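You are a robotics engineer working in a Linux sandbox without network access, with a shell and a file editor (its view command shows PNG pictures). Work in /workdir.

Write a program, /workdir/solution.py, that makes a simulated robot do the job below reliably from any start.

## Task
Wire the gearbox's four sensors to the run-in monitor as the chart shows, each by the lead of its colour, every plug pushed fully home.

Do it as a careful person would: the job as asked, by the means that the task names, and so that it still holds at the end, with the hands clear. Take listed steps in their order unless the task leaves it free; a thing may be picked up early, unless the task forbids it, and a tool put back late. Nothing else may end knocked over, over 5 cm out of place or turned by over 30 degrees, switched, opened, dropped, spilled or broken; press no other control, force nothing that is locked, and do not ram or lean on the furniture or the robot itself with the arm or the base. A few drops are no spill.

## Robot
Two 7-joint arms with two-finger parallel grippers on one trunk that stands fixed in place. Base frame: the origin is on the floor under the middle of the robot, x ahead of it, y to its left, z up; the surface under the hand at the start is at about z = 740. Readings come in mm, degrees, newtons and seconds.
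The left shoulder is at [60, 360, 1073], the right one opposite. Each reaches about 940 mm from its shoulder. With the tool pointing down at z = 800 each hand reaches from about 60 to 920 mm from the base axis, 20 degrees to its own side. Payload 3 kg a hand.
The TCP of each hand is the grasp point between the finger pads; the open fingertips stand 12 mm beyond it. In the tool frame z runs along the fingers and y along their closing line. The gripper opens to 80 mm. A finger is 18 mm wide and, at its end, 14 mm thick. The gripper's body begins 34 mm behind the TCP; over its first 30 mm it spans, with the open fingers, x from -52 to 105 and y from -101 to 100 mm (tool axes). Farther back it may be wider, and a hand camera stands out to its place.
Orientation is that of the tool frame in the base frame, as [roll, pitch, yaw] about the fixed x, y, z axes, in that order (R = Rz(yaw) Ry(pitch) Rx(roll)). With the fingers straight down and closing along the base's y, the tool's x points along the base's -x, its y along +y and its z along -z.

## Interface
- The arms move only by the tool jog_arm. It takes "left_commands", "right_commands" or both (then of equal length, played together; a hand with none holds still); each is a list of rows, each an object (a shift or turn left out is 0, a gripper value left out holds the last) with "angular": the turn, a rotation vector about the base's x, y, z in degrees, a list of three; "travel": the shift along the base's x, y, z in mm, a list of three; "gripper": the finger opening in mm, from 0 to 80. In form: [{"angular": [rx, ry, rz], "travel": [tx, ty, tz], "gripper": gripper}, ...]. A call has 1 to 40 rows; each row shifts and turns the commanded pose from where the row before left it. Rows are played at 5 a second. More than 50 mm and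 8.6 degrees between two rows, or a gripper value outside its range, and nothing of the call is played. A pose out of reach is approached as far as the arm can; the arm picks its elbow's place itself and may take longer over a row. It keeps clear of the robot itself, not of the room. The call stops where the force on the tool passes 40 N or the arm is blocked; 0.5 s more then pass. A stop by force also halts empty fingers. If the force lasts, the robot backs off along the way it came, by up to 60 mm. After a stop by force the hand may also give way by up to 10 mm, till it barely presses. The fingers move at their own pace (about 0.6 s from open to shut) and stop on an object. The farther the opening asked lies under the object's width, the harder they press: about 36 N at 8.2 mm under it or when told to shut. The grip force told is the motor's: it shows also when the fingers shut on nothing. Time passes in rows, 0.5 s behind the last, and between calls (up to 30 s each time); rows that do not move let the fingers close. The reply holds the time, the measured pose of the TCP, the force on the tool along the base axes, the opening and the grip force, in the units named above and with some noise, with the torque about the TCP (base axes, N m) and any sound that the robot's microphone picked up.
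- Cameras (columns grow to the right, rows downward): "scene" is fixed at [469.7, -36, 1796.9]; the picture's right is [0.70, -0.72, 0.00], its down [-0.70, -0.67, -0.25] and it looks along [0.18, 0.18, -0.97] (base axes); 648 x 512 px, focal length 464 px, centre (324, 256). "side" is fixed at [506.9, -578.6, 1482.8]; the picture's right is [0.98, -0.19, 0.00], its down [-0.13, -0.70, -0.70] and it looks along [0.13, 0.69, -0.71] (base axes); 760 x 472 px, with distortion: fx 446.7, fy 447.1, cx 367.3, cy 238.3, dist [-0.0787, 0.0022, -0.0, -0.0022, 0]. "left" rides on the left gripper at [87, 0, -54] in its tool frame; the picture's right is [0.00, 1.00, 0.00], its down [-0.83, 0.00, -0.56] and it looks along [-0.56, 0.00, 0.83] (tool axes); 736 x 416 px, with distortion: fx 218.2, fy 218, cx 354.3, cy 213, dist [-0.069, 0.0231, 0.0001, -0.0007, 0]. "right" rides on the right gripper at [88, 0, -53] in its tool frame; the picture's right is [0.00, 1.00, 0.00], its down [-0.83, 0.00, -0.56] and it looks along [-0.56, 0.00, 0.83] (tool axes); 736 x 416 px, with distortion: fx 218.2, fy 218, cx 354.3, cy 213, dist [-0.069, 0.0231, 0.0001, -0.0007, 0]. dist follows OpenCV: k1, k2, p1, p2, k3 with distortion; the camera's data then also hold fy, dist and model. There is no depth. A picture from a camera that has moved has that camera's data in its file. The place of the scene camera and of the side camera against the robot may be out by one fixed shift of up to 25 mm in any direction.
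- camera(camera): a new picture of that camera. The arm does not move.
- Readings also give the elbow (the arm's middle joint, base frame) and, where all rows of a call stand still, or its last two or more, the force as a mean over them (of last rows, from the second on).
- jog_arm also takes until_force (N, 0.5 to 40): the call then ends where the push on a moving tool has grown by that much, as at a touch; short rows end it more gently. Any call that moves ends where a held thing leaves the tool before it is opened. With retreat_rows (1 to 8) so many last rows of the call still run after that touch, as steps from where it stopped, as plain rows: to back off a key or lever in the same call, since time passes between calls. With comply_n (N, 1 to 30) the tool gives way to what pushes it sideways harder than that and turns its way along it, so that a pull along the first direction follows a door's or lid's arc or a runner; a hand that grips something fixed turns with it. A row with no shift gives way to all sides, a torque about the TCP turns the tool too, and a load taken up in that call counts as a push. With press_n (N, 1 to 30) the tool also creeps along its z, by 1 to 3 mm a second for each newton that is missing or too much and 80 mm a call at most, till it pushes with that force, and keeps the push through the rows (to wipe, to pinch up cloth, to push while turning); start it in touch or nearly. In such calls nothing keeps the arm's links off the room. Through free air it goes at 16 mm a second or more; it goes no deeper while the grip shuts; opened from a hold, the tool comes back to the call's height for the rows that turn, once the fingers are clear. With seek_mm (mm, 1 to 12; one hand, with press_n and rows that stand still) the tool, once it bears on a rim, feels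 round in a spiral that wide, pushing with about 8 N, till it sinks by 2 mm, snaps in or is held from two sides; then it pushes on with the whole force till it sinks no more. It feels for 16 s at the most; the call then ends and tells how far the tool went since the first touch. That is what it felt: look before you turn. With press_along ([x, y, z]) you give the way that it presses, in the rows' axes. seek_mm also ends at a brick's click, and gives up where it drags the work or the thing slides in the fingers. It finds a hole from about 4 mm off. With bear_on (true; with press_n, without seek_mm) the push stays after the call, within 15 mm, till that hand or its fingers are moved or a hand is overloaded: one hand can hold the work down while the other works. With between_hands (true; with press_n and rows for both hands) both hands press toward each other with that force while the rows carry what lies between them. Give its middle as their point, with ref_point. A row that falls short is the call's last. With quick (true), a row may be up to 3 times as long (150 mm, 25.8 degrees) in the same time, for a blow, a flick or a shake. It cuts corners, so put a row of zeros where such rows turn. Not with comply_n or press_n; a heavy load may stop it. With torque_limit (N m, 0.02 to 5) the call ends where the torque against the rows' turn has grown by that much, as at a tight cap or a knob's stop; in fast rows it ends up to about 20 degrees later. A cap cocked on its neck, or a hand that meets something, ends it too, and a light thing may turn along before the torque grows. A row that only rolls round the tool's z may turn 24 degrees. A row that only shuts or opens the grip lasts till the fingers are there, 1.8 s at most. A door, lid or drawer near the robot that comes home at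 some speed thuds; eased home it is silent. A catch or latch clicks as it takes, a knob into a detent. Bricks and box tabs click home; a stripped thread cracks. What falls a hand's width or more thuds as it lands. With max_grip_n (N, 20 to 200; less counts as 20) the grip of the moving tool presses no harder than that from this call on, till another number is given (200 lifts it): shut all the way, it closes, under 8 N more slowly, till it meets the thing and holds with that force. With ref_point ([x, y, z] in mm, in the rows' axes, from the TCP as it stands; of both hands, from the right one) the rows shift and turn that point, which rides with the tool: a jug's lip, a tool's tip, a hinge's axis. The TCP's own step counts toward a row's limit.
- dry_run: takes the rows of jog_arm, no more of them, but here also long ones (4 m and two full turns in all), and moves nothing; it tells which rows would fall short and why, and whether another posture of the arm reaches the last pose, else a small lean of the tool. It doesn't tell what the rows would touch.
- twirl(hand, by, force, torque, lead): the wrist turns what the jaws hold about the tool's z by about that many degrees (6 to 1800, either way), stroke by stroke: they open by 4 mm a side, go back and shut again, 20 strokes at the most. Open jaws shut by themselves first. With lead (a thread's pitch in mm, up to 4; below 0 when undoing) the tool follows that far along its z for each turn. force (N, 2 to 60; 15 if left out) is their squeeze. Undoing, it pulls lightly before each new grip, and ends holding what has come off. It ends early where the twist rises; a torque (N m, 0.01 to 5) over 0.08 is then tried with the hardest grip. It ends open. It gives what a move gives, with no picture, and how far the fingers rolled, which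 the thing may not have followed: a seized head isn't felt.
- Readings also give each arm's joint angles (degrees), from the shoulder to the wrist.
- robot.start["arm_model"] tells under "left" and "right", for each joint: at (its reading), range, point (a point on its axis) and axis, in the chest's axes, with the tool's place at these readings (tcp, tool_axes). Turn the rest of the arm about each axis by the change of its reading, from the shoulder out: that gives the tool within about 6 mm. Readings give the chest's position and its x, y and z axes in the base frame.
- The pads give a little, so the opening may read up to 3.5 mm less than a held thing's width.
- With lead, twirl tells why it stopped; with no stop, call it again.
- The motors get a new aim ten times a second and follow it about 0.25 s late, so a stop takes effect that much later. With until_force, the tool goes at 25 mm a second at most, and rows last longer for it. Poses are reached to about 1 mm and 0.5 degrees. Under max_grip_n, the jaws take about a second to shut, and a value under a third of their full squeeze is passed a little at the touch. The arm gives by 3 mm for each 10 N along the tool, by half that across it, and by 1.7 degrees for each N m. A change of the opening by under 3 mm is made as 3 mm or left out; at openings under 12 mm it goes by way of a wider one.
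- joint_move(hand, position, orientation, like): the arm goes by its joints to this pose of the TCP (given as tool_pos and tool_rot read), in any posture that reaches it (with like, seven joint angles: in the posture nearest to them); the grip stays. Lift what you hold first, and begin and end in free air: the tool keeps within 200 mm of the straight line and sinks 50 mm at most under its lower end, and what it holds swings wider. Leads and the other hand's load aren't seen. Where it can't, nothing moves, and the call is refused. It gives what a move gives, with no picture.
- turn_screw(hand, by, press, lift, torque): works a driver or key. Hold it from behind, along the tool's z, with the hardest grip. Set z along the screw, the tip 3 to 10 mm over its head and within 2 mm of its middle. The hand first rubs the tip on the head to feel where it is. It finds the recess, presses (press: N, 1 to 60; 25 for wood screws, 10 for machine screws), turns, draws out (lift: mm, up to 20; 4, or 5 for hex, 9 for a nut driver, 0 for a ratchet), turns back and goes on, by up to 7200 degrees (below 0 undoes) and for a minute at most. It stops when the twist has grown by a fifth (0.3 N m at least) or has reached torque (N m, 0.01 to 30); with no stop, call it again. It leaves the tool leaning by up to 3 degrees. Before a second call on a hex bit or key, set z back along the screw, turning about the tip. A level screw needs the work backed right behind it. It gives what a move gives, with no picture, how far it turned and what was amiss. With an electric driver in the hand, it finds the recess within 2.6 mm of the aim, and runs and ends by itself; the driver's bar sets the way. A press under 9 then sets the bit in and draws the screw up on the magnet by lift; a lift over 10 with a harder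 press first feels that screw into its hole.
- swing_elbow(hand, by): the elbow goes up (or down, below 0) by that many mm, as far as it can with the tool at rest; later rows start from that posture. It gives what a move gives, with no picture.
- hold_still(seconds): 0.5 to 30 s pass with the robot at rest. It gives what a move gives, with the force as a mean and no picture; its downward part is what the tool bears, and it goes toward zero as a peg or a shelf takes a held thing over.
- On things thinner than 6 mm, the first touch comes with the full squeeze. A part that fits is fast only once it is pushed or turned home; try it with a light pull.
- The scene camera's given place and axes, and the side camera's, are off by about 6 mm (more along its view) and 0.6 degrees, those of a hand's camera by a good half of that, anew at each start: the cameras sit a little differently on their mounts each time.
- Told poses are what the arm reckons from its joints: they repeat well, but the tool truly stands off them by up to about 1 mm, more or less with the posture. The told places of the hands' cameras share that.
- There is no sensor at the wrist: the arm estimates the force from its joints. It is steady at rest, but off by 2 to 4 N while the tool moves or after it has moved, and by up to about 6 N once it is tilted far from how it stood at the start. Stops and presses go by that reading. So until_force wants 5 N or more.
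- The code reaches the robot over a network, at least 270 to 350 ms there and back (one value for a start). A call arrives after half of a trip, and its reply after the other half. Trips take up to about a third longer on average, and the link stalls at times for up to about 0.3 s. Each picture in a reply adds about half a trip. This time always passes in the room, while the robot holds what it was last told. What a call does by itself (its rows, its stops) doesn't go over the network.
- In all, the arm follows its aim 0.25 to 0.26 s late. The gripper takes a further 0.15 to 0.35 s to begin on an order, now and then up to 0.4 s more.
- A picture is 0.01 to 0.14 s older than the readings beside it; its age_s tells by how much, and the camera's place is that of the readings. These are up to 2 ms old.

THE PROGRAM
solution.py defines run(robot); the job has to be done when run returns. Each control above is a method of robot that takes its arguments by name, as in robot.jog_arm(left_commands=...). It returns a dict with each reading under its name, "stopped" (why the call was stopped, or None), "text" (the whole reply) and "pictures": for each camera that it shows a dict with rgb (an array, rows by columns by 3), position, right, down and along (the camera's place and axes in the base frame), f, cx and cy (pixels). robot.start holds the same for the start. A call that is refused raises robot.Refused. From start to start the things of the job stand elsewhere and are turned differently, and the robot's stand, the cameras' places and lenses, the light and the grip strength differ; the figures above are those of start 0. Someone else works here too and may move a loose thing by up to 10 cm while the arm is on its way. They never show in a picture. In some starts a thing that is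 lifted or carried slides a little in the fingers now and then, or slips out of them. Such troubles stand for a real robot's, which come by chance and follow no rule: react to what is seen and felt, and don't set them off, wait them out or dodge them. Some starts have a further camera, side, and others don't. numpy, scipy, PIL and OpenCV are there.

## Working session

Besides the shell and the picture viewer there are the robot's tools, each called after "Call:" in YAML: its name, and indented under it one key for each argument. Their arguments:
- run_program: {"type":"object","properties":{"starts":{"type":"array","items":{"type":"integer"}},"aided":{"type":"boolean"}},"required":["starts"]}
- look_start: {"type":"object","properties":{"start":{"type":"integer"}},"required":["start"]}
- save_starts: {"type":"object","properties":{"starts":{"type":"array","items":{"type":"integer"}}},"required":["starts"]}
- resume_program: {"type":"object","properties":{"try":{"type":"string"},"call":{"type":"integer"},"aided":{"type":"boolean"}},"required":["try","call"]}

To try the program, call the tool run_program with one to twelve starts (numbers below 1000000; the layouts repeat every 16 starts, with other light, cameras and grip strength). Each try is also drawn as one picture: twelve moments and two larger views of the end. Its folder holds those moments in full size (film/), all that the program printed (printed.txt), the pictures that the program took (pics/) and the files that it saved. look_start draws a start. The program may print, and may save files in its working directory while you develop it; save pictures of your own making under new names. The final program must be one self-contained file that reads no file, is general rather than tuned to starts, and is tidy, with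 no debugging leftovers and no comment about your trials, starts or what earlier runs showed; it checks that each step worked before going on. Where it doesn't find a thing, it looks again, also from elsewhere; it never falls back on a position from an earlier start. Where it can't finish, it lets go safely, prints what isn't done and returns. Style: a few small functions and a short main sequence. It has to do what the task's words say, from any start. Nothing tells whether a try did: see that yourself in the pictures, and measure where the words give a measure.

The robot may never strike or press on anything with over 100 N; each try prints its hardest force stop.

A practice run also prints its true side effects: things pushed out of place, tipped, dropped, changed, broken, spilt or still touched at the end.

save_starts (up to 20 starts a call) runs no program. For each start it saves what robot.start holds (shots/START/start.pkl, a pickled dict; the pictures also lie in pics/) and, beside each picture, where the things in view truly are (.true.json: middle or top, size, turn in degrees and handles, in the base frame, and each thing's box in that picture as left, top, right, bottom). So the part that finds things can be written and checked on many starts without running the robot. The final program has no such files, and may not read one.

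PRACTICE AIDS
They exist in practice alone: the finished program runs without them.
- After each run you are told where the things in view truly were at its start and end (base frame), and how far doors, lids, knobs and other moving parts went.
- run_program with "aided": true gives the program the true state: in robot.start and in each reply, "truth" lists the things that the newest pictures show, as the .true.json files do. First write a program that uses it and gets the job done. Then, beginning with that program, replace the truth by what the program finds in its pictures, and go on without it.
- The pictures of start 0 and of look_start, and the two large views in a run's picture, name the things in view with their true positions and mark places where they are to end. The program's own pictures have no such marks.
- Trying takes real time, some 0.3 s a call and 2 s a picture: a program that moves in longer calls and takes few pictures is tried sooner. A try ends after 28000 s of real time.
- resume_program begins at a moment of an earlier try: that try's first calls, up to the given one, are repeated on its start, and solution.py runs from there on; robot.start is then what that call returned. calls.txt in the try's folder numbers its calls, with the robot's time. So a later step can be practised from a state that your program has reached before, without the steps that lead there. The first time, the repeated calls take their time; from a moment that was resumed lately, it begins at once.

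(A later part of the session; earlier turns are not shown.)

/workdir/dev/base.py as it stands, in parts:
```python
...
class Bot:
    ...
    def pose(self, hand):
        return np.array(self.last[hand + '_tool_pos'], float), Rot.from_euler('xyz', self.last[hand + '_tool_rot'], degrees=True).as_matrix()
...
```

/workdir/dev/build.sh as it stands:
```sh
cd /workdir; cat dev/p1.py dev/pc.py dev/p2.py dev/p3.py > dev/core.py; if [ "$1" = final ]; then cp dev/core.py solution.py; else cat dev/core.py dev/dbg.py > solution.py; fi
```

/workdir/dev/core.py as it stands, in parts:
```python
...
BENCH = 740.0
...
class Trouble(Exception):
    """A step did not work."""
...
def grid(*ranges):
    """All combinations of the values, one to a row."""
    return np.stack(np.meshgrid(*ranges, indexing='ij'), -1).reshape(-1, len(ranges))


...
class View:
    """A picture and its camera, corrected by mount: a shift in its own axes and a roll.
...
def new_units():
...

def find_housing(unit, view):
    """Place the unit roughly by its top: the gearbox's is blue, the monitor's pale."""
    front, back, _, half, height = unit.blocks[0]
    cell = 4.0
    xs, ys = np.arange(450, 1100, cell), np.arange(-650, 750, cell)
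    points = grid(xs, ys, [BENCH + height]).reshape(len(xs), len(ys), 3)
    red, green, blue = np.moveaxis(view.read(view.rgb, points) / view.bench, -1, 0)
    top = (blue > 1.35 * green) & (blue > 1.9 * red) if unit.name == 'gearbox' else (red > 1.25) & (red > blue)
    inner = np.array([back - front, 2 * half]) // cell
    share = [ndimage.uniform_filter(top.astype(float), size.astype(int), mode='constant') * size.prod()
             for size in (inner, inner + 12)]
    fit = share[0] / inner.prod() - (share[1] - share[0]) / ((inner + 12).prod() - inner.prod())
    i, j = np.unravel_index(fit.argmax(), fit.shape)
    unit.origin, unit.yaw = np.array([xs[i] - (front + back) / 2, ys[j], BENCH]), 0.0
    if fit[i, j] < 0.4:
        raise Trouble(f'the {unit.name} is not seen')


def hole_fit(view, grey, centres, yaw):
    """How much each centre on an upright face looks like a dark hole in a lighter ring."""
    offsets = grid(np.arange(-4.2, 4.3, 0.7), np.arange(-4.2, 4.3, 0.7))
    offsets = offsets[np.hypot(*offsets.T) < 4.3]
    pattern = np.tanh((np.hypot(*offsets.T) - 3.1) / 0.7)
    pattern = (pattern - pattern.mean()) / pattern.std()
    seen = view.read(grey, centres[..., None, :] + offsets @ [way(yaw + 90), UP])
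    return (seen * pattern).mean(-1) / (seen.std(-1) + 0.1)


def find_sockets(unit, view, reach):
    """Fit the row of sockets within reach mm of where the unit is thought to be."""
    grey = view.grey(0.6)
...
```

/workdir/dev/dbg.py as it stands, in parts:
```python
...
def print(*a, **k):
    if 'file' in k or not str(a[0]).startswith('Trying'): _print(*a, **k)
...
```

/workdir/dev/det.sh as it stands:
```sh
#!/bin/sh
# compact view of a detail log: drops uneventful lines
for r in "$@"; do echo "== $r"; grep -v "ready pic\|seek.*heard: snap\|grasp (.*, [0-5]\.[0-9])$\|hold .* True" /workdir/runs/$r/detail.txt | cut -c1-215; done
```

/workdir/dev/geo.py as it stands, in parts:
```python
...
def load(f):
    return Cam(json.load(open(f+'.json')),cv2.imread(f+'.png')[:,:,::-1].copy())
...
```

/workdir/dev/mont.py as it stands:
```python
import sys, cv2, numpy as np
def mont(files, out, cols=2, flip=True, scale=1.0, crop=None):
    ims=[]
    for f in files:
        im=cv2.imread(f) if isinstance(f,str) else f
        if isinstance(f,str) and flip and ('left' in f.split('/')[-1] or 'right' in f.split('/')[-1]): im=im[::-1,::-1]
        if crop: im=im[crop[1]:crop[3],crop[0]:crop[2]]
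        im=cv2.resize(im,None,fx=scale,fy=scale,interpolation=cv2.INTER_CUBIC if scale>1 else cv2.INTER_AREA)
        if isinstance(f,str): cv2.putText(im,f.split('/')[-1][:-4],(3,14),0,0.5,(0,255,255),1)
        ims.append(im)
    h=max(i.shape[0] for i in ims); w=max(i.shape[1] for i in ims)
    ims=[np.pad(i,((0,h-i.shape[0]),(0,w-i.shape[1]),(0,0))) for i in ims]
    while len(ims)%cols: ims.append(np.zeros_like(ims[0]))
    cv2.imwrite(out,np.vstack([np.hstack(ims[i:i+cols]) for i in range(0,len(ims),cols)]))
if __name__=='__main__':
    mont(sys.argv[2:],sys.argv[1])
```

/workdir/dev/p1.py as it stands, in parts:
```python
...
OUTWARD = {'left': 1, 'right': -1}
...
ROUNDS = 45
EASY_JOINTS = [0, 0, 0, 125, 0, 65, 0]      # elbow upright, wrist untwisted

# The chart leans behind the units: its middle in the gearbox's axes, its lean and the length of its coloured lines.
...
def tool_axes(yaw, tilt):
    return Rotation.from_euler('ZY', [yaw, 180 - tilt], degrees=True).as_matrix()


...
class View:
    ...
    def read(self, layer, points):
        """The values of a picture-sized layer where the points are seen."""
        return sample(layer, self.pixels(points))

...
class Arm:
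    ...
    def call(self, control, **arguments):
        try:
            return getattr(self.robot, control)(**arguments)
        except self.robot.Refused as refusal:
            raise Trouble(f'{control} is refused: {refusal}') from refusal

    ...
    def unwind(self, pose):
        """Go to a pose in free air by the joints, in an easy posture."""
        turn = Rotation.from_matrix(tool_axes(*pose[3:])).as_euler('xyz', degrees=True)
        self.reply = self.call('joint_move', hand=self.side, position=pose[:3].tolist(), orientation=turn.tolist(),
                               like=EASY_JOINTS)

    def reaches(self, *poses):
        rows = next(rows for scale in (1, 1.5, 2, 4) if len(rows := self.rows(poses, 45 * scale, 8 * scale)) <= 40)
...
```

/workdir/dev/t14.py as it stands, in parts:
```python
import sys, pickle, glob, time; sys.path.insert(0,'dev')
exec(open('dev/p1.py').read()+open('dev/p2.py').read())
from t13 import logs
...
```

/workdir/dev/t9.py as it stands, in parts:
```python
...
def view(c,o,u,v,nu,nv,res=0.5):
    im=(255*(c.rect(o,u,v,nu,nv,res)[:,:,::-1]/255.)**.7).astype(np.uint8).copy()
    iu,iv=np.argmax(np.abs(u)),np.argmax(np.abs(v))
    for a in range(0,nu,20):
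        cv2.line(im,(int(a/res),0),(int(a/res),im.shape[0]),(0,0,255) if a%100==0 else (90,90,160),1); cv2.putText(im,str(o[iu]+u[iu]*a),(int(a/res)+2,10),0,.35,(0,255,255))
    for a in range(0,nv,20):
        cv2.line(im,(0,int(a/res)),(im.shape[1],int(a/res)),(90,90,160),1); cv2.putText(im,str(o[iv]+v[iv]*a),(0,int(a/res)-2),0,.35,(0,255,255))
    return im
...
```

```bash
cd /workdir; sh dev/det.sh 024_start72 024_start68 024_start71 024_start75 024_start86 2>&1 | cut -c1-220 | head -230
```

```text
== 024_start72
   chart [('red', 0), ('red', 2), ('yellow', 2), ('yellow', 3), ('green', 3), ('green', 1), ('blue', 1), ('blue', 0)] [-92.5  34.9 111.4 138.2 -28.6  71.   38.6]
   unwind left [-92, 35, 111, 138, -28, 71, 39] [7, -12, 7, 140, 5, 64, 11] None
   unwind right [-92, 38, 110, 138, -32, 73, 40] [6, -12, 7, 140, 5, 64, 10] None
t=81.2 pic15 rg[-83,28]96 rm[18,222]-80 yg[-275,40]83 ym[-183,197]-82 gg[-234,121]86 gm[-281,138]-95 bg[-50,178]87 bm[-73,75]-72
  -> plug bm
   unwind right [-118, 19, 132, 140, -11, 65, 23] [7, -12, 6, 140, 4, 64, 10] None
t=149.4 pic18 rg[-83,28]94 rm[17,222]-80 yg[-276,40]83 ym[-183,197]-82 gg[-234,122]86 gm[-281,138]-95 bg[-50,152]94
  -> move rg
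   grasp ([-3.0, 0.0, 7.65449273936192, -70.0, 20.0], 18.7)
   hold [ 3.   0.  -7.8] False 13.0
   laid [-160,17] [756.   90.1  20. ]
   unwind left [140, 20, -128, 139, 19, 67, -1] [8, -12, 6, 140, 5, 64, 11] None
t=203.4 pic21 rg[-162,39]79 rm[7,161]-75 yg[-276,40]85 ym[-183,197]-82 gg[-234,122]86 gm[-281,138]-95 bg[-49,158]104
  -> plug rm
   grasp ([-3.0, 0.0, 7.65449273936192, 170.0, 20.0], 16.6)
   TROUBLE the red plug for socket 3 of the monitor is not lying as it was seen
   inspect pic24 bm:-0.1
t=247.7 pic26 rg[-163,38]79 rm[7,161]-74 yg[-276,39]87 ym[-183,197]-82 gg[-234,119]85 gm[-281,137]-95 bg[-49,156]108
  -> plug rm
   grasp ([-3.0, 0.0, 7.65449273936192, 150.0, 20.0], 27.2)
   hold [-3.   0.  -8.3] False 13.0
   laid [-131,156] [756.   93.8  30.3]
t=303.1 pic29 rg[-157,30]97 rm[-129,169]-117 yg[-276,39]87 ym[-183,197]-82 gg[-234,119]86 gm[-281,137]-96 bg[-49,156]108
  -> plug gg
   unwind left [-128, 34, 132, 149, -24, 70, 24] [-10, -24, 13, 150, 6, 65, -2] None
t=377.7 pic32 rg[-157,30]97 rm[-129,168]-117 yg[-276,39]86 ym[-183,197]-81 gm[-281,135]-97 bg[-49,156]107
  -> plug yg
   unwind left [-127, 35, 132, 149, -24, 70, 24] [-10, -24, 13, 150, 6, 65, -2] None
t=451.7 pic35 rg[-157,30]98 rm[-129,168]-117 ym[-183,196]-80 gm[-281,136]-97 bg[-49,156]107
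  -> plug rm
   TROUBLE the red plug for socket 3 of the monitor is not lying as it was seen
   inspect pic38 yg:-0.6 gg:-0.9 bm:-0.5
   unwind right [-91, 13, 112, 132, -8, 65, 26] [1, -5, 18, 132, 6, 65, 16] None
t=498.2 pic40 rg[-157,31]96 rm[-130,170]-116 ym[-183,196]-82 gm[-280,136]-97 bg[-49,158]107
  -> plug rm
   grasp ([-9.0, 0.0, 8.192304845413265, -20.0, 30.0], 11.2)
   TROUBLE the red plug for socket 3 of the monitor is not lying as it was seen
   inspect pic43 yg:-0.3 gg:-0.8 bm:-0.8
t=544.8 pic45 rg[-157,30]97 rm[-130,170]-116 ym[-183,196]-81 gm[-281,137]-97 bg[-49,158]104
  -> plug rm
   grasp ([-9.0, 0.0, 8.192304845413265, 20.0, 30.0], 20.2)
     jog r 600.1 seek [ 552.8 -185.1  790.1   -2.1   28.9] [-2.7 -1.2 -4.7] 12.7 ['went [2.1, 1.6, -1.1]', 'stopped in row 5: sank']
     jog r 603.8 36 [ 557.7 -185.3  786.9   -2.    27.5] [-2.1 -2.7 -4. ] 12.7 ['stopped in row 13: force rose']
     jog r 605.9 36 [ 559.2 -185.5  785.4   -1.6   27.3] [-5.4 -2.8 -0.7] 12.7 ['stopped in row 6: force rose']
     jog r 630.8 seek [ 560.  -186.3  784.2   -0.3   29. ] [-7.7  0.2 -7.3] 12.4 ['went [3.5, 1.0, -8.3]']
     jog r 633.7 36 [ 560.6 -186.4  783.4   -0.1   28.7] [-4.9 -2.4 -2.5] 12.7 ['stopped in row 10: force passed its limit at 42 N (the readings are from after the stop)']
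     jog r 635.7 36 [ 561.1 -186.2  782.2    0.    29. ] [-6.1 -3.9 -0.3] 12.7 ['stopped in row 5: force passed its limit at 46 N (the readings are from after the stop)']
   NOT IN
     jog r 652.7 10 [ 454.  -311.5  764.9  -86.9   30.1] [-1.5 -2.1 -1.3] 12.7 ['stopped in row 7: force rose']
   laid [-132,151] [763.8 -87.   30.1]
t=667.8 pic48 rg[-151,56]133 rm[-132,164]-91 ym[-183,196]-82 gm[-281,136]-97 bg[-49,158]104
  -> plug rm
   unwind right [-120, 18, 134, 140, -10, 65, 23] [6, -13, 7, 140, 5, 64, 10] None
t=735.8 pic51 rg[-151,55]131 ym[-183,196]-82 gm[-281,137]-97 bg[-48,158]104
  -> plug rg
     jog l 784.0 None [560.7 240.6 797.9  -0.1  18.9] [ 1.8  0.1 -0.4] 23.8 ['left hand out of reach, approached as far as the arm can: row 1 (row 1: joint 3 at its end (1 is at the shoulder); short by 4.0 mm']
   TROUBLE the left arm cannot reach its goal
     jog l 785.3 10 [559.3 241.5 801.4  -0.1  18.9] [ 2.4  0.6 -0.9] 23.8 ['left hand out of reach, approached as far as the arm can: row 2 (row 2: joint 3 at its end (1 is at the shoulder); short by 6.0 mm']
     jog l 786.4 None [558.9 242.8 811.4  -0.1  18.8] [ 0.  -0.8 -0.6] 23.8 ['left hand out of reach, approached as far as the arm can: row 1 (row 1: joint 3 at its end (1 is at the shoulder); short by 8.0 mm']
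   TROUBLE the left arm cannot reach its goal
   inspect pic54 rg:-1.7 rm:-1.5 yg:-0.8 gg:-1.0 bm:-0.3
   unwind left [-112, 6, 133, 131, -1, 64, 22] [-4, -5, 24, 131, 6, 65, 16] None
t=817.0 pic56 ym[-183,195]-83 gm[-280,137]-97 bg[-49,158]106
  -> plug bg
   grasp ([-3.0, 0.0, 7.65449273936192, 180.0, 20.0], 15.8)
   hold [-3.   0.  -7.7] False 13.0
   laid [-108,177] [756.3 -90.   20.4]
t=865.7 pic59 ym[-183,195]-83 gm[-280,136]-97 bg[-109,189]87
  -> plug gm
   unwind right [-112, 7, 132, 132, -1, 64, 22] [1, -5, 18, 132, 6, 65, 16] None
t=937.8 pic62 ym[-183,195]-83 bg[-109,189]87
  -> plug bg
   unwind left [-111, 6, 132, 131, -1, 64, 22] [0, -4, 20, 131, 6, 65, 16] None
t=1003.7 pic65 ym[-183,195]-83
  -> plug ym
   inspect pic68 rg:-1.5 rm:-1.6 yg:-0.6 ym:-2.1 gg:-0.5 gm:-0.5 bg:-1.1 bm:-0.4
== 024_start68
   chart [('red', 0), ('red', 2), ('yellow', 2), ('yellow', 3), ('green', 3), ('green', 1), ('blue', 1), ('blue', 0)] [-50.2  -8.4  61.8 130.4  10.3  65.7   5.3]
   unwind right [-85, 27, 101, 130, -24, 69, 32] [0, -4, 12, 131, 4, 65, 9] None
t=78.2 pic15 rg[-183,26]96 rm[-127,232]-84 yg[-52,234]82 ym[-128,22]-98 gg[-208,129]90 gm[-205,133]-90 bg[-112,97]76 bm[-94,126]-117
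  -> move rg
   grasp ([-11.0, 0.0, 7.65449273936192, 0.0, 20.0], 12.0)
   laid [-249,89] [757.2  90.2  20.1]
t=133.5 pic18 rg[-248,99]91 rm[-137,149]-78 yg[-53,234]83 ym[-128,22]-97 gg[-209,129]91 gm[-205,134]-90 bg[-112,97]76 bm[-93,126]-115
  -> plug yg
t=200.5 pic21 rg[-248,99]91 rm[-137,148]-78 ym[-145,8]-107 gg[-209,129]90 gm[-205,133]-88 bg[-112,96]76 bm[-94,126]-116
  -> plug bg
t=258.8 pic24 rg[-247,100]91 rm[-136,148]-78 ym[-132,14]-112 gg[-208,128]90 gm[-205,133]-90 bm[-93,126]-110
  -> plug bm
   grasp ([-3.0, 0.0, 9.3, 0.0, 0.0], 13.8)
   hold [ 3.   0.  -9.2] False 12.5
   laid [-260,97] [757.8 -89.8  -0. ]
t=313.8 pic27 rg[-248,100]91 rm[-136,148]-78 ym[-133,16]-108 gg[-209,129]91 gm[-205,133]-90 bm[-264,110]-101
  -> plug bm
   unwind right [-120, 6, 133, 131, -2, 65, 14] [-1, -4, 13, 131, 4, 65, 9] None
t=383.9 pic30 rg[-248,99]91 rm[-136,149]-77 ym[-133,16]-105 gg[-209,128]91 gm[-205,133]-88
  -> plug ym
t=443.1 pic33 rg[-248,99]91 rm[-136,149]-78 gg[-208,129]90 gm[-205,133]-90
  -> plug gg
   unwind left [-115, 6, 129, 130, -2, 65, 15] [-2, -4, 15, 130, 4, 65, 10] None
t=513.0 pic36 rg[-248,99]91 rm[-136,149]-80 gm[-205,131]-90
  -> plug gm
   unwind right [-115, 7, 127, 131, -3, 65, 15] [2, -4, 9, 131, 3, 65, 10] None
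t=583.9 pic39 rg[-247,99]91 rm[-137,148]-78
  -> plug rm
   unwind right [-123, 6, 135, 131, -2, 65, 13] [-4, -4, 16, 131, 4, 65, 10] None
t=651.8 pic42 rg[-250,111]83
  -> plug rg
     jog l 691.2 12 [578.1 241.9 792.9   0.1  20. ] [ 1.  -0.4  0.8] 12.9 ['left hand out of reach, approached as far as the arm can: row 1 (row 1: joint 3 at its end (1 is at the shoulder); short by 4.0 mm']
   TROUBLE the left arm cannot reach its goal
   inspect pic45 rm:-0.8 yg:-2.0 ym:-1.4 gg:-1.5 gm:-0.6 bg:-1.8 bm:-1.0
   unwind left [-128, 22, 132, 141, -15, 66, 16] [-5, -14, 8, 142, 3, 64, 0] None
t=739.4 pic47 rg[-249,110]84
  -> plug rg
   grasp ([-9.0, 0.0, 7.65449273936192, -20.0, 20.0], 10.7)
     jog l 791.0 seek [583.6 242.4 793.3   0.   20.4] [ 2.5 -1.9  0.6] 12.9 ['left hand out of reach, approached as far as the arm can: row 2, 3, 4, 5 (row 2: joint 3 at its end (1 is at the shoulder); short ']
     jog l 796.2 36 [598.7 247.1 791.7   0.   20.8] [ 1.6 -2.5  0.2] 12.9 ['left hand out of reach, approached as far as the arm can: row 2 (row 2: joint 3 at its end (1 is at the shoulder); short by 4.0 mm']
     jog l 814.6 seek [583.4 242.4 792.9   0.   20.3] [ 0.5 -2.2  0.1] 12.9 ['left hand out of reach, approached as far as the arm can: row 2, 3, 4, 5 (row 2: joint 3 at its end (1 is at the shoulder); short ']
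     jog l 819.6 36 [598.8 245.9 791.8   0.5  20.8] [ 2.5 -2.   0. ] 12.9 ['left hand out of reach, approached as far as the arm can: row 2 (row 2: joint 3 at its end (1 is at the shoulder); short by 4.0 mm']
   NOT IN
   laid [-250,110] [756.6  90.   20.1]
t=850.1 pic50 rg[-248,119]90
  -> plug rg
     jog l 887.0 12 [574.1 240.2 793.6   0.   19.9] [ 2.  -0.3  0.4] 12.9 ['left hand out of reach, approached as far as the arm can: row 1 (row 1: joint 3 at its end (1 is at the shoulder); short by 5.0 mm']
   TROUBLE the left arm cannot reach its goal
   inspect pic53 rm:-0.9 yg:-1.6 ym:-0.2 gg:-1.4 gm:-0.5 bg:-1.6 bm:-0.9
   unwind left [-111, -6, 129, 121, 8, 67, 13] [3, 4, 15, 122, 3, 66, 17] None
t=933.1 pic55 rg[-245,121]89
  -> plug rg
   grasp ([-9.0, 0.0, 7.65449273936192, -20.0, 20.0], 10.7)
     jog l 972.9 12 [576.4 241.  794.    0.2  19.7] [ 1.7 -1.8 -0.5] 12.9 ['left hand out of reach, approached as far as the arm can: row 1 (row 1: joint 3 at its end (1 is at the shoulder); short by 5.0 mm']
   TROUBLE the left arm cannot reach its goal
   inspect pic58 rm:-0.5 yg:-1.7 ym:-1.0 gg:-1.4 gm:-0.2 bg:-1.7 bm:-0.8
   unwind left [-116, 6, 130, 131, -2, 65, 15] [-7, -4, 20, 130, 4, 65, 10] None
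t=1019.1 pic60 rg[-239,122]83
  -> plug rg
   grasp ([-9.0, 0.0, 7.65449273936192, 20.0, 20.0], 19.7)
     jog l 1058.9 12 [580.  241.6 792.6  -0.1  20. ] [ 1.7 -0.5  0.6] 12.9 ['left hand out of reach, approached as far as the arm can: row 1 (row 1: joint 3 at its end (1 is at the shoulder); short by 4.0 mm']
   TROUBLE the left arm cannot reach its goal
   inspect pic63 rm:-0.6 yg:-1.8 ym:-0.3 gg:-1.3 gm:-0.6 bg:-1.7 bm:-1.0
   unwind left [-124, 23, 128, 141, -18, 67, 17] [-6, -14, 8, 142, 3, 65, 0] None
t=1106.2 pic65 rg[-241,121]94
  -> plug rg
   grasp ([-9.0, 0.0, 7.65449273936192, -40.0, 20.0], 30.3)
     jog l 1145.2 12 [579.9 242.2 793.3   0.2  20.3] [ 0.9 -0.8  1.3] 12.9 ['left hand out of reach, approached as far as the arm can: row 1 (row 1: joint 3 at its end (1 is at the shoulder); short by 5.0 mm']
   TROUBLE the left arm cannot reach its goal
   inspect pic68 rm:-0.5 yg:-1.9 ym:-0.1 gg:-1.5 gm:-0.3 bg:-1.9 bm:-0.9
   unwind left [-118, -5, 136, 122, 8, 67, 14] [8, 3, 10, 122, 3, 66, 17] None
t=1192.3 pic70 rg[-232,122]78
  -> plug rg
   grasp ([-9.0, 0.0, 7.65449273936192, 40.0, 20.0], 39.3)
     jog l 1249.9 seek [608.3 241.5 795.3  -2.7  19.1] [ 8.1 -2.5 -2.7] 12.9 ['went [6.1, 1.6, 1.9]', 'stopped in row 5: sank']
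     jog l 1252.9 36 [610.  241.1 794.9  -2.6  18.5] [ 0.8 -1.4  1.2] 12.9 ['heard: snap', 'stopped in row 10: force rose']
   inspect pic73 rg:-1.6 rm:-0.0 yg:-1.5 ym:0.2 gg:-1.1 gm:-0.0 bg:-1.5 bm:-0.5
== 024_start71
   TROUBLE the sockets of the gearbox are not seen
   chart [('red', 0), ('red', 2), ('yellow', 2), ('yellow', 3), ('green', 3), ('green', 1), ('blue', 1), ('blue', 0)] [-44.5  25.2  42.3  98.9 -17.9  74.9   3.8]
t=81.4 pic17 rg[-35,18]94 rm[10,242]-87 yg[-155,181]102 ym[-28,67]-74 gg[-292,162]102 gm[-174,87]-78 bg[-62,26]81 bm[-122,226]-95
  -> move bg
   grasp ([-3.0, 0.0, 7.65449273936192, 250.0, 20.0], 21.6)
   hold [-3.   0.  -9.5] False 13.0
   laid [-190,57] [757.8 -90.3  30. ]
t=132.3 pic20 rg[-9,28]93 rm[10,235]-83 yg[-155,181]102 ym[-27,67]-75 gg[-292,162]102 gm[-174,87]-79 bg[-192,58]93 bm[-121,189]-97
  -> drag rg
   grasp ([-40.0, 0.0, 7.65449273936192, 0.0, 20.0], 22.0)
   cord right [ 782.3 -116.8  755.    98.5   20. ] 500 33
   dragged [array([ 493.9, -105.2,  769.2,   49.1,   19.6])]
t=189.0 pic22 rg[-26,-40]68 rm[-302,220]-92 yg[-156,181]101 ym[-28,68]-72 gg[-293,162]102 gm[-174,87]-78 bg[-192,58]91 bm[-141,185]-108
  -> move ym
   grasp ([-40.0, 0.0, 8.192304845413265, 60.0, 30.0], 27.6)
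   hold [40.   0.  -8.7] False 1.0
   laid [-210,119] [757.2 -90.3  30. ]
t=246.1 pic25 rg[-26,-40]65 rm[-302,220]-94 yg[-137,85]93 ym[-223,162]-116 gg[-292,162]102 gm[-174,87]-79 bg[-192,58]91 bm[-141,184]-108
  -> move rg
   grasp ([-40.0, 0.0, 8.192304845413265, -20.0, 30.0], 24.2)
   hold [40.   0.  -8.8] False 2.0
   laid [-244,59] [757.1  84.4  29.9]
t=302.1 pic28 rg[-244,99]82 rm[-280,155]-83 yg[-137,86]96 ym[-222,163]-117 gg[-293,162]102 gm[-174,87]-79 bg[-192,58]93 bm[-141,185]-107
  -> plug yg
t=361.1 pic31 rg[-244,100]83 rm[-280,155]-83 ym[-227,164]-117 gg[-292,162]102 gm[-174,87]-78 bg[-191,58]92 bm[-141,185]-109
  -> plug bm
t=426.1 pic34 rg[-244,100]82 rm[-280,155]-82 ym[-227,164]-118 gg[-292,162]103 gm[-174,87]-78 bg[-231,133]170
  -> plug gg
t=491.5 pic37 rg[-243,101]90 rm[-280,155]-82 ym[-227,164]-118 gm[-175,84]-78 bg[-232,132]170
  -> plug bg
t=553.6 pic40 rg[-242,98]90 rm[-280,155]-81 ym[-227,164]-116 gm[-175,85]-78
  -> plug gm
     jog r 573.0 None [606.5 -35.9 756.5 -16.7  30. ] [ 3.  -0.7 -0.3] 19.2 ['stopped in row 1: force passed its limit at 40 N (the readings are from after the stop)']
   hold [ 9.   0.  -9.1] False 19.2
   laid [-170,130] [757.4 -90.   30.2]
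t=601.7 pic43 rg[-242,99]91 rm[-281,157]-75 ym[-230,166]-97 gm[-174,79]-21
  -> plug gm
t=659.8 pic46 rg[-242,98]91 rm[-280,156]-79 ym[-242,155]-77
  -> plug rm
   grasp ([-9.0, 0.0, 8.192304845413265, 50.0, 30.0], 6.0)
t=722.7 pic49 rg[-241,62]99 ym[-241,156]-80
  -> plug rg
     jog l 773.9 seek [753.8 438.8 792.3   2.8  20.1] [-0.7  2.2  0.3] 12.8 ['went [3.5, -1.6, -0.2]', 'stopped in row 5: sank']
     jog l 777.0 36 [757.5 439.3 789.9   2.7  18.7] [-2.9  2.1  3.1] 13.0 ['stopped in row 12: force rose']
     jog l 798.9 seek [763.3 441.1 788.3  -1.2  17.7] [-1.8  0.9  0.8] 13.0 ['went [4.3, 0.9, -2.7]', 'stopped in row 5: sank']
     jog l 801.5 36 [764.3 441.3 787.9  -1.3  16.9] [-3.4  0.9  2.9] 13.0 ['stopped in row 8: force rose']
   NOT IN
   laid [-240,48] [755.6  90.   20.2]
t=834.2 pic52 rg[-241,56]56 ym[-239,154]-85
  -> plug rg
     jog l 887.9 seek [756.2 439.4 798.2   1.9  17. ] [-1.2  0.   2.4] 12.8 ['went [5.3, -1.1, 6.0]', 'stopped in row 5: sank']
     jog l 891.4 36 [763.  440.1 795.3   1.7  15.5] [-0.3  0.8  3.6] 12.8 ['heard: snap', 'stopped in row 13: force rose']
t=905.5 pic55 ym[-239,154]-85
  -> plug ym
     jog r 930.6 12 [566.8 -93.9 818.2 -73.2  29.6] [ 2.8 -2.2 -0.9] 0.0 ['stopped in row 2: the held thing left the tool']
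   TROUBLE the right arm stopped in row 2 (right hand): the held thing left the tool; the commanded pose is now the measu
   inspect pic58 rg:-1.2 rm:-1.2 yg:-0.7 gg:-0.5 gm:-1.2 bg:-0.4 bm:-1.3
t=961.1 pic60 ym[-222,154]-73
  -> plug ym
   grasp ([-9.0, 0.0, 8.192304845413265, 20.0, 30.0], 11.2)
     jog r 1010.1 seek [761.3 -37.6 795.4  -0.   27.9] [-0.2 -2.   0.1] 13.0 ['went [3.3, 0.1, 0.7]', 'stopped in row 5: sank']
     jog r 1012.7 36 [761.7 -37.2 795.3  -0.2  27.6] [-3.5 -3.   1.2] 13.0 ['stopped in row 9: force rose']
     jog r 1014.5 36 [761.7 -37.2 795.3  -0.3  27.7] [-3.2 -3.7  2.3] 13.0 ['stopped in row 4: force passed its limit at 43 N (the readings are from after the stop)']
     jog r 1034.0 seek [761.8 -37.4 794.8  -0.2  28.2] [ 1.4 -1.7 -1.2] 13.0 ['went [4.0, 0.2, 0.6]', 'stopped in row 5: sank']
     jog r 1036.4 36 [762.2 -37.2 794.6  -0.2  28.5] [-3.3 -3.6  1.6] 13.0 ['stopped in row 8: force rose']
     jog r 1038.2 36 [763.4 -37.2 794.5  -0.4  29.1] [-1.2 -3.3  0.8] 13.0 ['stopped in row 4: force passed its limit at 43 N (the readings are from after the stop)']
   NOT IN
   laid [-220,151] [757.2 -89.7  29.9]
t=1071.9 pic63 ym[-216,157]-94
  -> plug ym
     jog r 1119.3 seek [757.6 -37.8 795.7  -0.3  27.5] [ 2.  -1.1 -0.5] 13.0 ['went [3.5, 0.3, 1.1]', 'stopped in row 5: sank']
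     jog r 1121.9 36 [759.2 -37.1 795.   -0.5  26.9] [ 1.  -2.  -0.1] 13.0 ['stopped in row 9: force passed its limit at 40 N (the readings are from after the stop)']
     jog r 1123.7 36 [759.3 -37.1 795.   -0.5  26.9] [-4.3 -3.7  1.7] 13.0 ['stopped in row 5: force rose']
   inspect pic66 rg:-1.2 rm:-1.0 yg:-0.7 ym:-2.0 gg:-0.5 gm:-1.0 bg:-0.5 bm:-1.6
```

```bash
cd /workdir; python - <<'E'
import re
p='dev/p1.py'; s=open(p).read()
s=s.replace("""EASY_JOINTS = [0, 0, 0, 125, 0, 65, 0]      # elbow upright, wrist untwisted
""","""
# Postures that leave the joints room to carry a plug to its socket: near the shoulder, and farther out.
SHOULDER, NEAR_SHOULDER = (60, 360), 525
NEAR_JOINTS, FAR_JOINTS = [105, 32, -105, 130, 25, 68, 0], [0, 0, 0, 125, 0, 65, 0]
""")
s=s.replace("""        turn = Rotation.from_matrix(tool_axes(*pose[3:])).as_euler('xyz', degrees=True)
        self.reply = self.call('joint_move', hand=self.side, position=pose[:3].tolist(), orientation=turn.tolist(),
                               like=EASY_JOINTS)
""","""        turn = Rotation.from_matrix(tool_axes(*pose[3:])).as_euler('xyz', degrees=True)
        near = np.linalg.norm(pose[:2] * [1, OUTWARD[self.side]] - SHOULDER) < NEAR_SHOULDER
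        self.reply = self.call('joint_move', hand=self.side, position=pose[:3].tolist(), orientation=turn.tolist(),
                               like=NEAR_JOINTS if near else FAR_JOINTS)
""")
open(p,'w').write(s)
E
ls runs | tail -30; ls runs/024_start79 runs/024_start82 runs/024_start86; cat runs/024_start86/detail.txt | head -8 | cut -c1-200; cat dev/t24.py; ls shots/0 shots/0/pics; cat dev/base.py | head -40
```

```text
022_start66
022_start67
022_start68
022_start69
022_start70
022_start71
023_start68
024_start68
024_start71
024_start72
024_start73
024_start74
024_start75
024_start76
024_start77
024_start78
024_start79
024_start82
024_start86
026_start75
027_start23
027_start39
027_start55
027_start7
028_start23
028_start39
028_start7
029_start23
029_start39
029_start7
runs/024_start79:
calls.txt
detail.txt
film.png
log.pkl
printed.txt
solution.py
states.pkl

runs/024_start82:
calls.txt
detail.txt
film.png
log.pkl
printed.txt
solution.py
states.pkl

runs/024_start86:
calls.txt
detail.txt
film.png
printed.txt
solution.py
states.pkl
   TROUBLE the sockets of the gearbox are not seen
   chart [('red', 0), ('red', 2), ('yellow', 2), ('yellow', 3), ('green', 3), ('green', 1), ('blue', 1), ('blue', 0)] [-38.9  25.6  46.2  99.8 -17.4  75.   12.8]
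t=78.6 pic17 rg[-44,3]91 rm[-92,252]-88 yg[-131,97]96 ym[-51,152]-81 gg[-127,220]100 gm[-24,17]-102 bg[-69,99]83 bm[-112,160]-92
  -> drag gm
   grasp ([-40.0, 0.0, 7.65449273936192, 30.0, 20.0], 24.7)
   cord left [713.  170.7 755.3 -27.1  20. ] 265 32
   dragged [array([494.6, 110.3, 768.7, -13.6,  20.2])]
t=127.1 pic19 rg[-45,3]87 rm[-92,251]-90 yg[-170,73]68 ym[-51,151]-79 gg[-134,106]62 gm[-58,-48]-34 bg[-154,44]44 bm[-112,159]-91
import pickle,sys,cv2,numpy as np
sys.path.insert(0,'dev')
from mont import mont
ims=[]
for a in sys.argv[1:]:
    run,*ns=a.split(':'); log=pickle.load(open(f'runs/{run}/log.pkl','rb'))
    for n in ns:
        im=np.ascontiguousarray(np.asarray(log[int(n)]['pic']['rgb'])[:,100:620]); cv2.putText(im,f"{run[-7:]}:{n} {log[int(n)]['tag']}",(5,20),0,.6,(255,255,0),1); ims.append(im)
ims+=[ims[0]*0]*(-len(ims)%3)
cv2.imwrite('v/a.png',np.vstack([np.hstack(ims[i:i+3]) for i in range(0,len(ims),3)])[...,::-1])
shots/0:
pics
start.pkl

shots/0/pics:
000_left.json
000_left.png
000_left.true.json
000_right.json
000_right.png
000_right.true.json
000_scene.json
000_scene.png
000_scene.true.json
000_side.json
000_side.png
000_side.true.json
import numpy as np, cv2, pickle, time
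from scipy.spatial.transform import Rotation as Rot

DOWN = np.diag([-1.0, 1.0, -1.0])

def tool_rot(yaw=0.0, tilt=0.0):
    return Rot.from_euler('z', yaw, degrees=True).as_matrix() @ Rot.from_euler('y', -tilt, degrees=True).as_matrix() @ DOWN

class Bot:
    def __init__(self, robot):
        self.robot = robot; self.last = robot.start; self.n = 0
    def pose(self, hand):
        return np.array(self.last[hand + '_tool_pos'], float), Rot.from_euler('xyz', self.last[hand + '_tool_rot'], degrees=True).as_matrix()
    def jog(self, hand, rows, **kw):
        self.last = self.robot.jog_arm(**{hand + '_commands': rows}, **kw)
        return self.last
    def move(self, hand, pos, R=None, grip=None, step=35.0, turn=7.0, **kw):
        p0, R0 = self.pose(hand)
        d = np.asarray(pos, float) - p0
        w = np.zeros(3) if R is None else Rot.from_matrix(R @ R0.T).as_rotvec(degrees=True)
        n = int(max(1, np.ceil(np.linalg.norm(d) / step), np.ceil(np.linalg.norm(w) / turn)))
        row = {'travel': (d / n).tolist(), 'angular': (w / n).tolist()}
        if grip is not None: row['gripper'] = grip
        r = self.jog(hand, [row] * n, **kw)
        p1, R1 = self.pose(hand)
        if r['stopped']: print('STOP', hand, np.round(pos, 1), r['stopped'])
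        return r
    def snap(self, cam, name=None):
        r = self.robot.camera(camera=cam)
        self.last = {**self.last, **r}
        self.n += 1
        name = name or f's{self.n:02d}_{cam}'
        pickle.dump({**self.last, **r}, open(name + '.pkl', 'wb'))
        return r['pictures'][cam]
```

```bash
cd /workdir; python - <<'E'
import pickle
for r in ('024_start79','024_start82'):
    log=pickle.load(open(f'runs/{r}/log.pkl','rb'))
    print(r,[(l['n'],l['tag'],l['side']) for l in log])
E
python dev/t24.py 024_start79:6:9:10 024_start82:6:9:10
```

```text
024_start79 [(0, 'calibrate', 'right'), (1, 'calibrate', 'right'), (2, 'calibrate', 'right'), (3, 'calibrate', 'left'), (4, 'calibrate', 'left'), (5, 'calibrate', 'left'), (6, 'locate', 'left'), (7, 'locate', 'left'), (8, 'locate', 'left'), (9, 'locate', 'right'), (10, 'locate', 'right'), (11, 'locate', 'right'), (12, 'locate', 'right')]
024_start82 [(0, 'calibrate', 'right'), (1, 'calibrate', 'right'), (2, 'calibrate', 'right'), (3, 'calibrate', 'left'), (4, 'calibrate', 'left'), (5, 'calibrate', 'left'), (6, 'locate', 'left'), (7, 'locate', 'left'), (8, 'locate', 'left'), (9, 'locate', 'right'), (10, 'locate', 'right'), (11, 'locate', 'right'), (12, 'locate', 'right')]
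```

View /workdir/v/a.png

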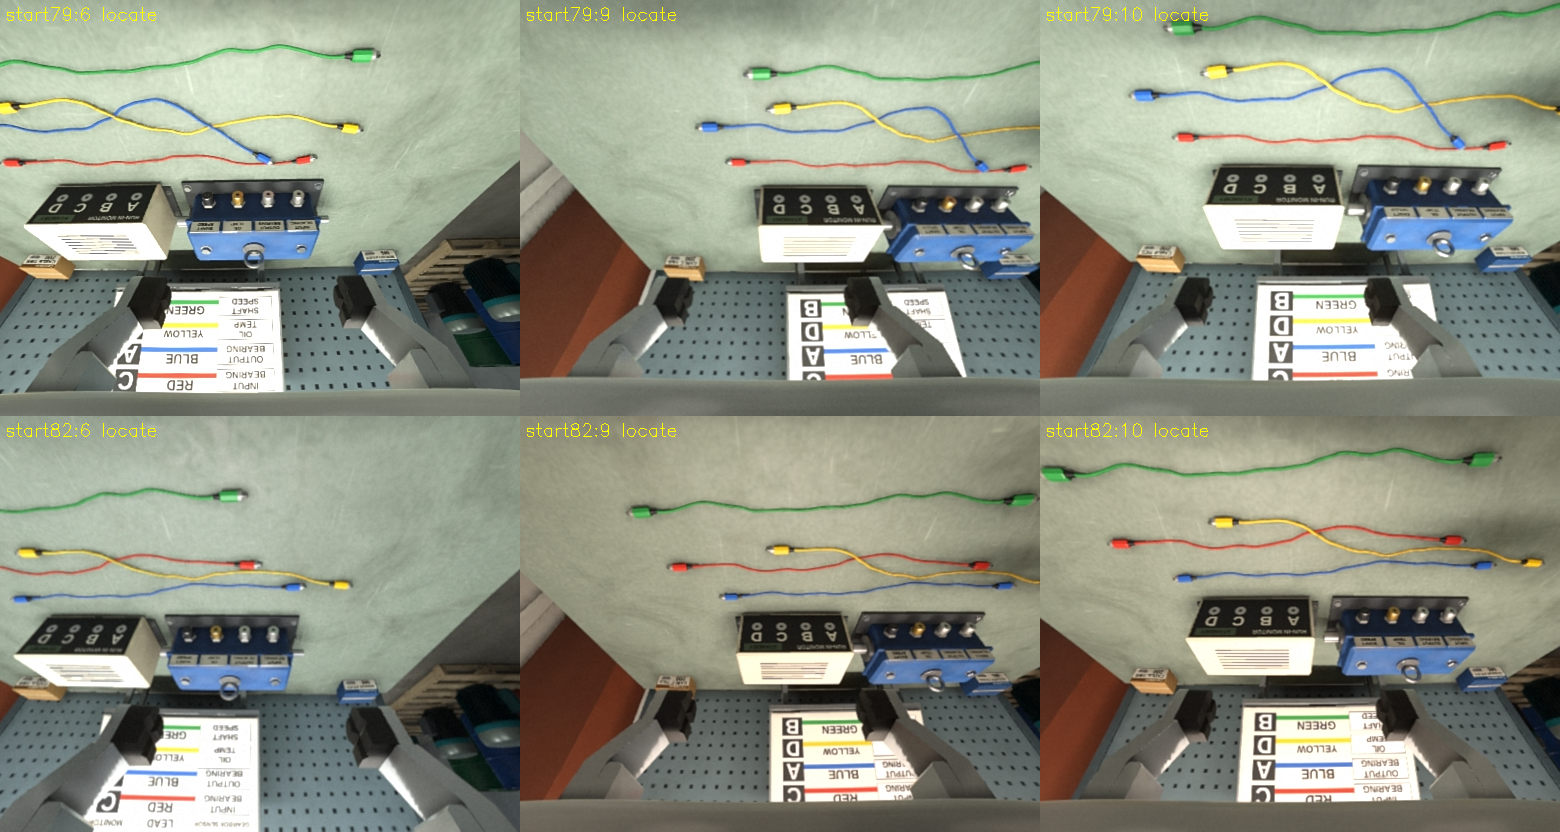

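```bash
cd /workdir; python - <<'E'
p='dev/p1.py'; s=open(p).read()
a=s.index('def find_housing'); b=s.index('def hole_fit')
s=s[:a]+'''def find_housing(unit, view):
    """Place the unit roughly: the gearbox by its blue top, the monitor by its pale top over a dark front."""
    front, back, _, half, height = unit.blocks[0]
    cell = 4.0
    xs, ys = np.arange(400, 1000, cell), np.arange(-650, 750, cell)
    origins = grid(xs, ys, [BENCH]).reshape(len(xs), len(ys), 3)
    inner = (np.array([back - front, 2 * half]) // cell).astype(int)

    def colours(depth, up):
        return np.moveaxis(view.read(view.rgb, origins + [depth, 0, up]) / view.bench, -1, 0)

    def count(mask, size):
        return ndimage.uniform_filter(mask.astype(float), size, mode='constant') * np.prod(size)

    red, green, blue = colours((front + back) / 2, height)
    if unit.name == 'gearbox':
        top, panel = (blue > 1.25 * green) & (blue > 1.6 * red), 1.0
    else:
        top = red > min(1.25, 250 / view.bench[0])
        dark = np.mean([colours(front, up).mean(0) < 0.55 for up in (15, 30, 60, 75, 90)], 0)
        panel = count(dark, (1, inner[1])) / inner[1]
    inside, around = count(top, inner), count(top, inner + 12)
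    fit = (inside / inner.prod() - (around - inside) / ((inner + 12).prod() - inner.prod())) * panel
    if fit.max() < 0.3:
        raise Trouble(f'the {unit.name} is not seen')
    unit.origin, unit.yaw = origins.reshape(-1, 3)[fit.argmax()], 0.0
    return fit.max()


'''+s[b:]
open(p,'w').write(s)
E
sh dev/build.sh
cat > dev/t26.py <<'E'
import sys,pickle,glob,json,numpy as np
sys.path.insert(0,'dev')
import core
from core import *
RIG={0:(685,300),1:(685,250),2:(685,150),3:(735,250),4:(635,150),5:(735,250),6:(785,250),7:(785,350),8:(585,150),9:(685,250),10:(685,300),11:(635,250),12:(635,300),13:(685,150),14:(785,200),15:(635,200)}
cases=[]
for f in sorted(glob.glob('runs/*/log.pkl')):
    n=int(f.split('start')[1].split('/')[0])
    try: log=pickle.load(open(f,'rb'))
    except Exception as e: continue
    for l in log:
        if isinstance(l,dict) and l.get('tag')=='locate' and l['tcp'][2]>1040: cases.append((f[5:-8],n,l['side'],l['pic'],l['mount']))
pickle.dump(cases,open('dev/overviews.pkl','wb'))
print(len(cases))
E
python dev/t26.py; ls -la dev/overviews.pkl
```

```text
14
-rw-r--r-- 1 agent agent 12867770 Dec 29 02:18 dev/overviews.pkl
```

```bash
cd /workdir; cat > dev/t27.py <<'E'
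import sys,pickle,glob,json,numpy as np
sys.path.insert(0,'dev')
import core
from core import *
RIG={0:(685,300),1:(685,250),2:(685,150),3:(735,250),4:(635,150),5:(735,250),6:(785,250),7:(785,350),8:(585,150),9:(685,250),10:(685,300),11:(635,250),12:(635,300),13:(685,150),14:(785,200),15:(635,200)}
cases=pickle.load(open('dev/overviews.pkl','rb'))
if len(sys.argv)>1:
    cases=[]
    for f in sorted(glob.glob('shots/*/start.pkl'),key=lambda f:int(f.split('/')[1])):
        n=int(f.split('/')[1]); st=pickle.load(open(f,'rb'))
        for side in ('left','right'): cases.append((f'shot{n}',n,side,st['pictures'][side],np.zeros(4)))
for name,n,side,pic,mount in cases:
    out=[]
    for gain in (0.5,1,1.25):
        p=dict(pic); p['rgb']=np.clip(np.asarray(pic['rgb'],float)*gain,0,255)
        v=View(p,mount); u=new_units()[side=='right']
        try:
            fit=find_housing(u,v); e=u.origin[:2]-RIG[n%16]+[0,310*(side=='right')]
            out.append(f'{fit:.2f} {e[0]:4.0f} {e[1]:4.0f}'+('!' if abs(e).max()>20 else ' '))
        except Trouble: out.append('   not seen   !')
    if len(sys.argv)==1 or '!' in ''.join(out): print(name,side,(v.bench/1.25).round(),' | '.join(out))
E
python dev/t27.py; python dev/t27.py s
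```

```text
024_start76 left [118. 137. 130.] 0.77   -7   -6  | 0.77   -7   -6  | 0.77   -7   -6 
024_start76 right [124. 138. 125.] 0.85  -11   -8  | 0.86  -11   -8  | 0.86  -11   -8 
024_start78 left [114. 130. 127.] 0.57 -153   -2! | 0.57 -153   -2! | 0.57 -153   -2!
024_start78 right [132. 147. 143.] 0.84   -1    0  | 0.83   -5    0  | 0.83   -1    0 
024_start79 left [193. 205. 179.] 0.80   -7    2  | 0.80   -7    2  | 0.80   -7    2 
024_start79 right [190. 201. 177.] 0.82   -3   -4  | 0.83   -3   -4  | 0.86   -3   -4 
024_start79 right [200. 205. 187.] 0.74   -3    0  | 0.75   -3    0  | 0.79   -3   -4 
024_start79 right [191. 202. 179.] 0.80   -3   -4  | 0.80   -3   -4  | 0.85   -3   -8 
024_start79 right [193. 205. 180.] 0.76   -3   -4  | 0.76   -3   -4  | 0.81   -3   -4 
024_start82 left [170. 181. 163.] 0.74   -1    4  | 0.74   -1    4  | 0.74   -1    4 
024_start82 right [167. 166. 142.] 0.85   -9   -2  | 0.85   -9   -2  | 0.82   -9   -2 
024_start82 right [176. 174. 148.] 0.78   -9    2  | 0.79   -9    2  | 0.77   -9    2 
024_start82 right [164. 163. 139.] 0.81  -13   -6  | 0.81  -13   -6  | 0.78  -13   -6 
024_start82 right [157. 155. 132.] 0.81   -9   -2  | 0.81   -9   -6  | 0.79   -5   -6 
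shot7 right [ 92. 110. 112.] 0.81  -21  -10! | 0.81  -21  -10! | 0.81  -21  -10!
```

```bash
cd /workdir; python - <<'E'
import sys,pickle,numpy as np,cv2
sys.path.insert(0,'dev')
from core import *
cases=pickle.load(open('dev/overviews.pkl','rb'))
ims=[]
for name,n,side,pic,mount in cases:
    if side=='left':
        v=View(pic,mount); c=v.rgb/v.bench; r,g,b=np.moveaxis(c,-1,0)
        m=((b>1.25*g)&(b>1.6*r)); m2=((b>1.35*g)&(b>1.9*r))
        ims.append(np.hstack([np.asarray(pic['rgb']),np.dstack([m*255,m2*255,m2*255]).astype(np.uint8)]))
cv2.imwrite('v/a.png',np.vstack(ims)[...,::-1])
E
head -3 runs/024_start78/detail.txt | cut -c1-200
```

```text
   chart [('red', 0), ('red', 2), ('yellow', 2), ('yellow', 3), ('green', 3), ('green', 1), ('blue', 1), ('blue', 0)] [-23.   22.5  32.7  99.2 -10.7  74.   13.2]
t=69.1 pic15 rg[-48,58]86 rm[-120,199]-97 yg[-96,185]88 ym[-149,75]-96 gg[-161,210]85 gm[-213,47]-95 bg[-233,21]127 bm[-210,218]-99
  -> move rg
```

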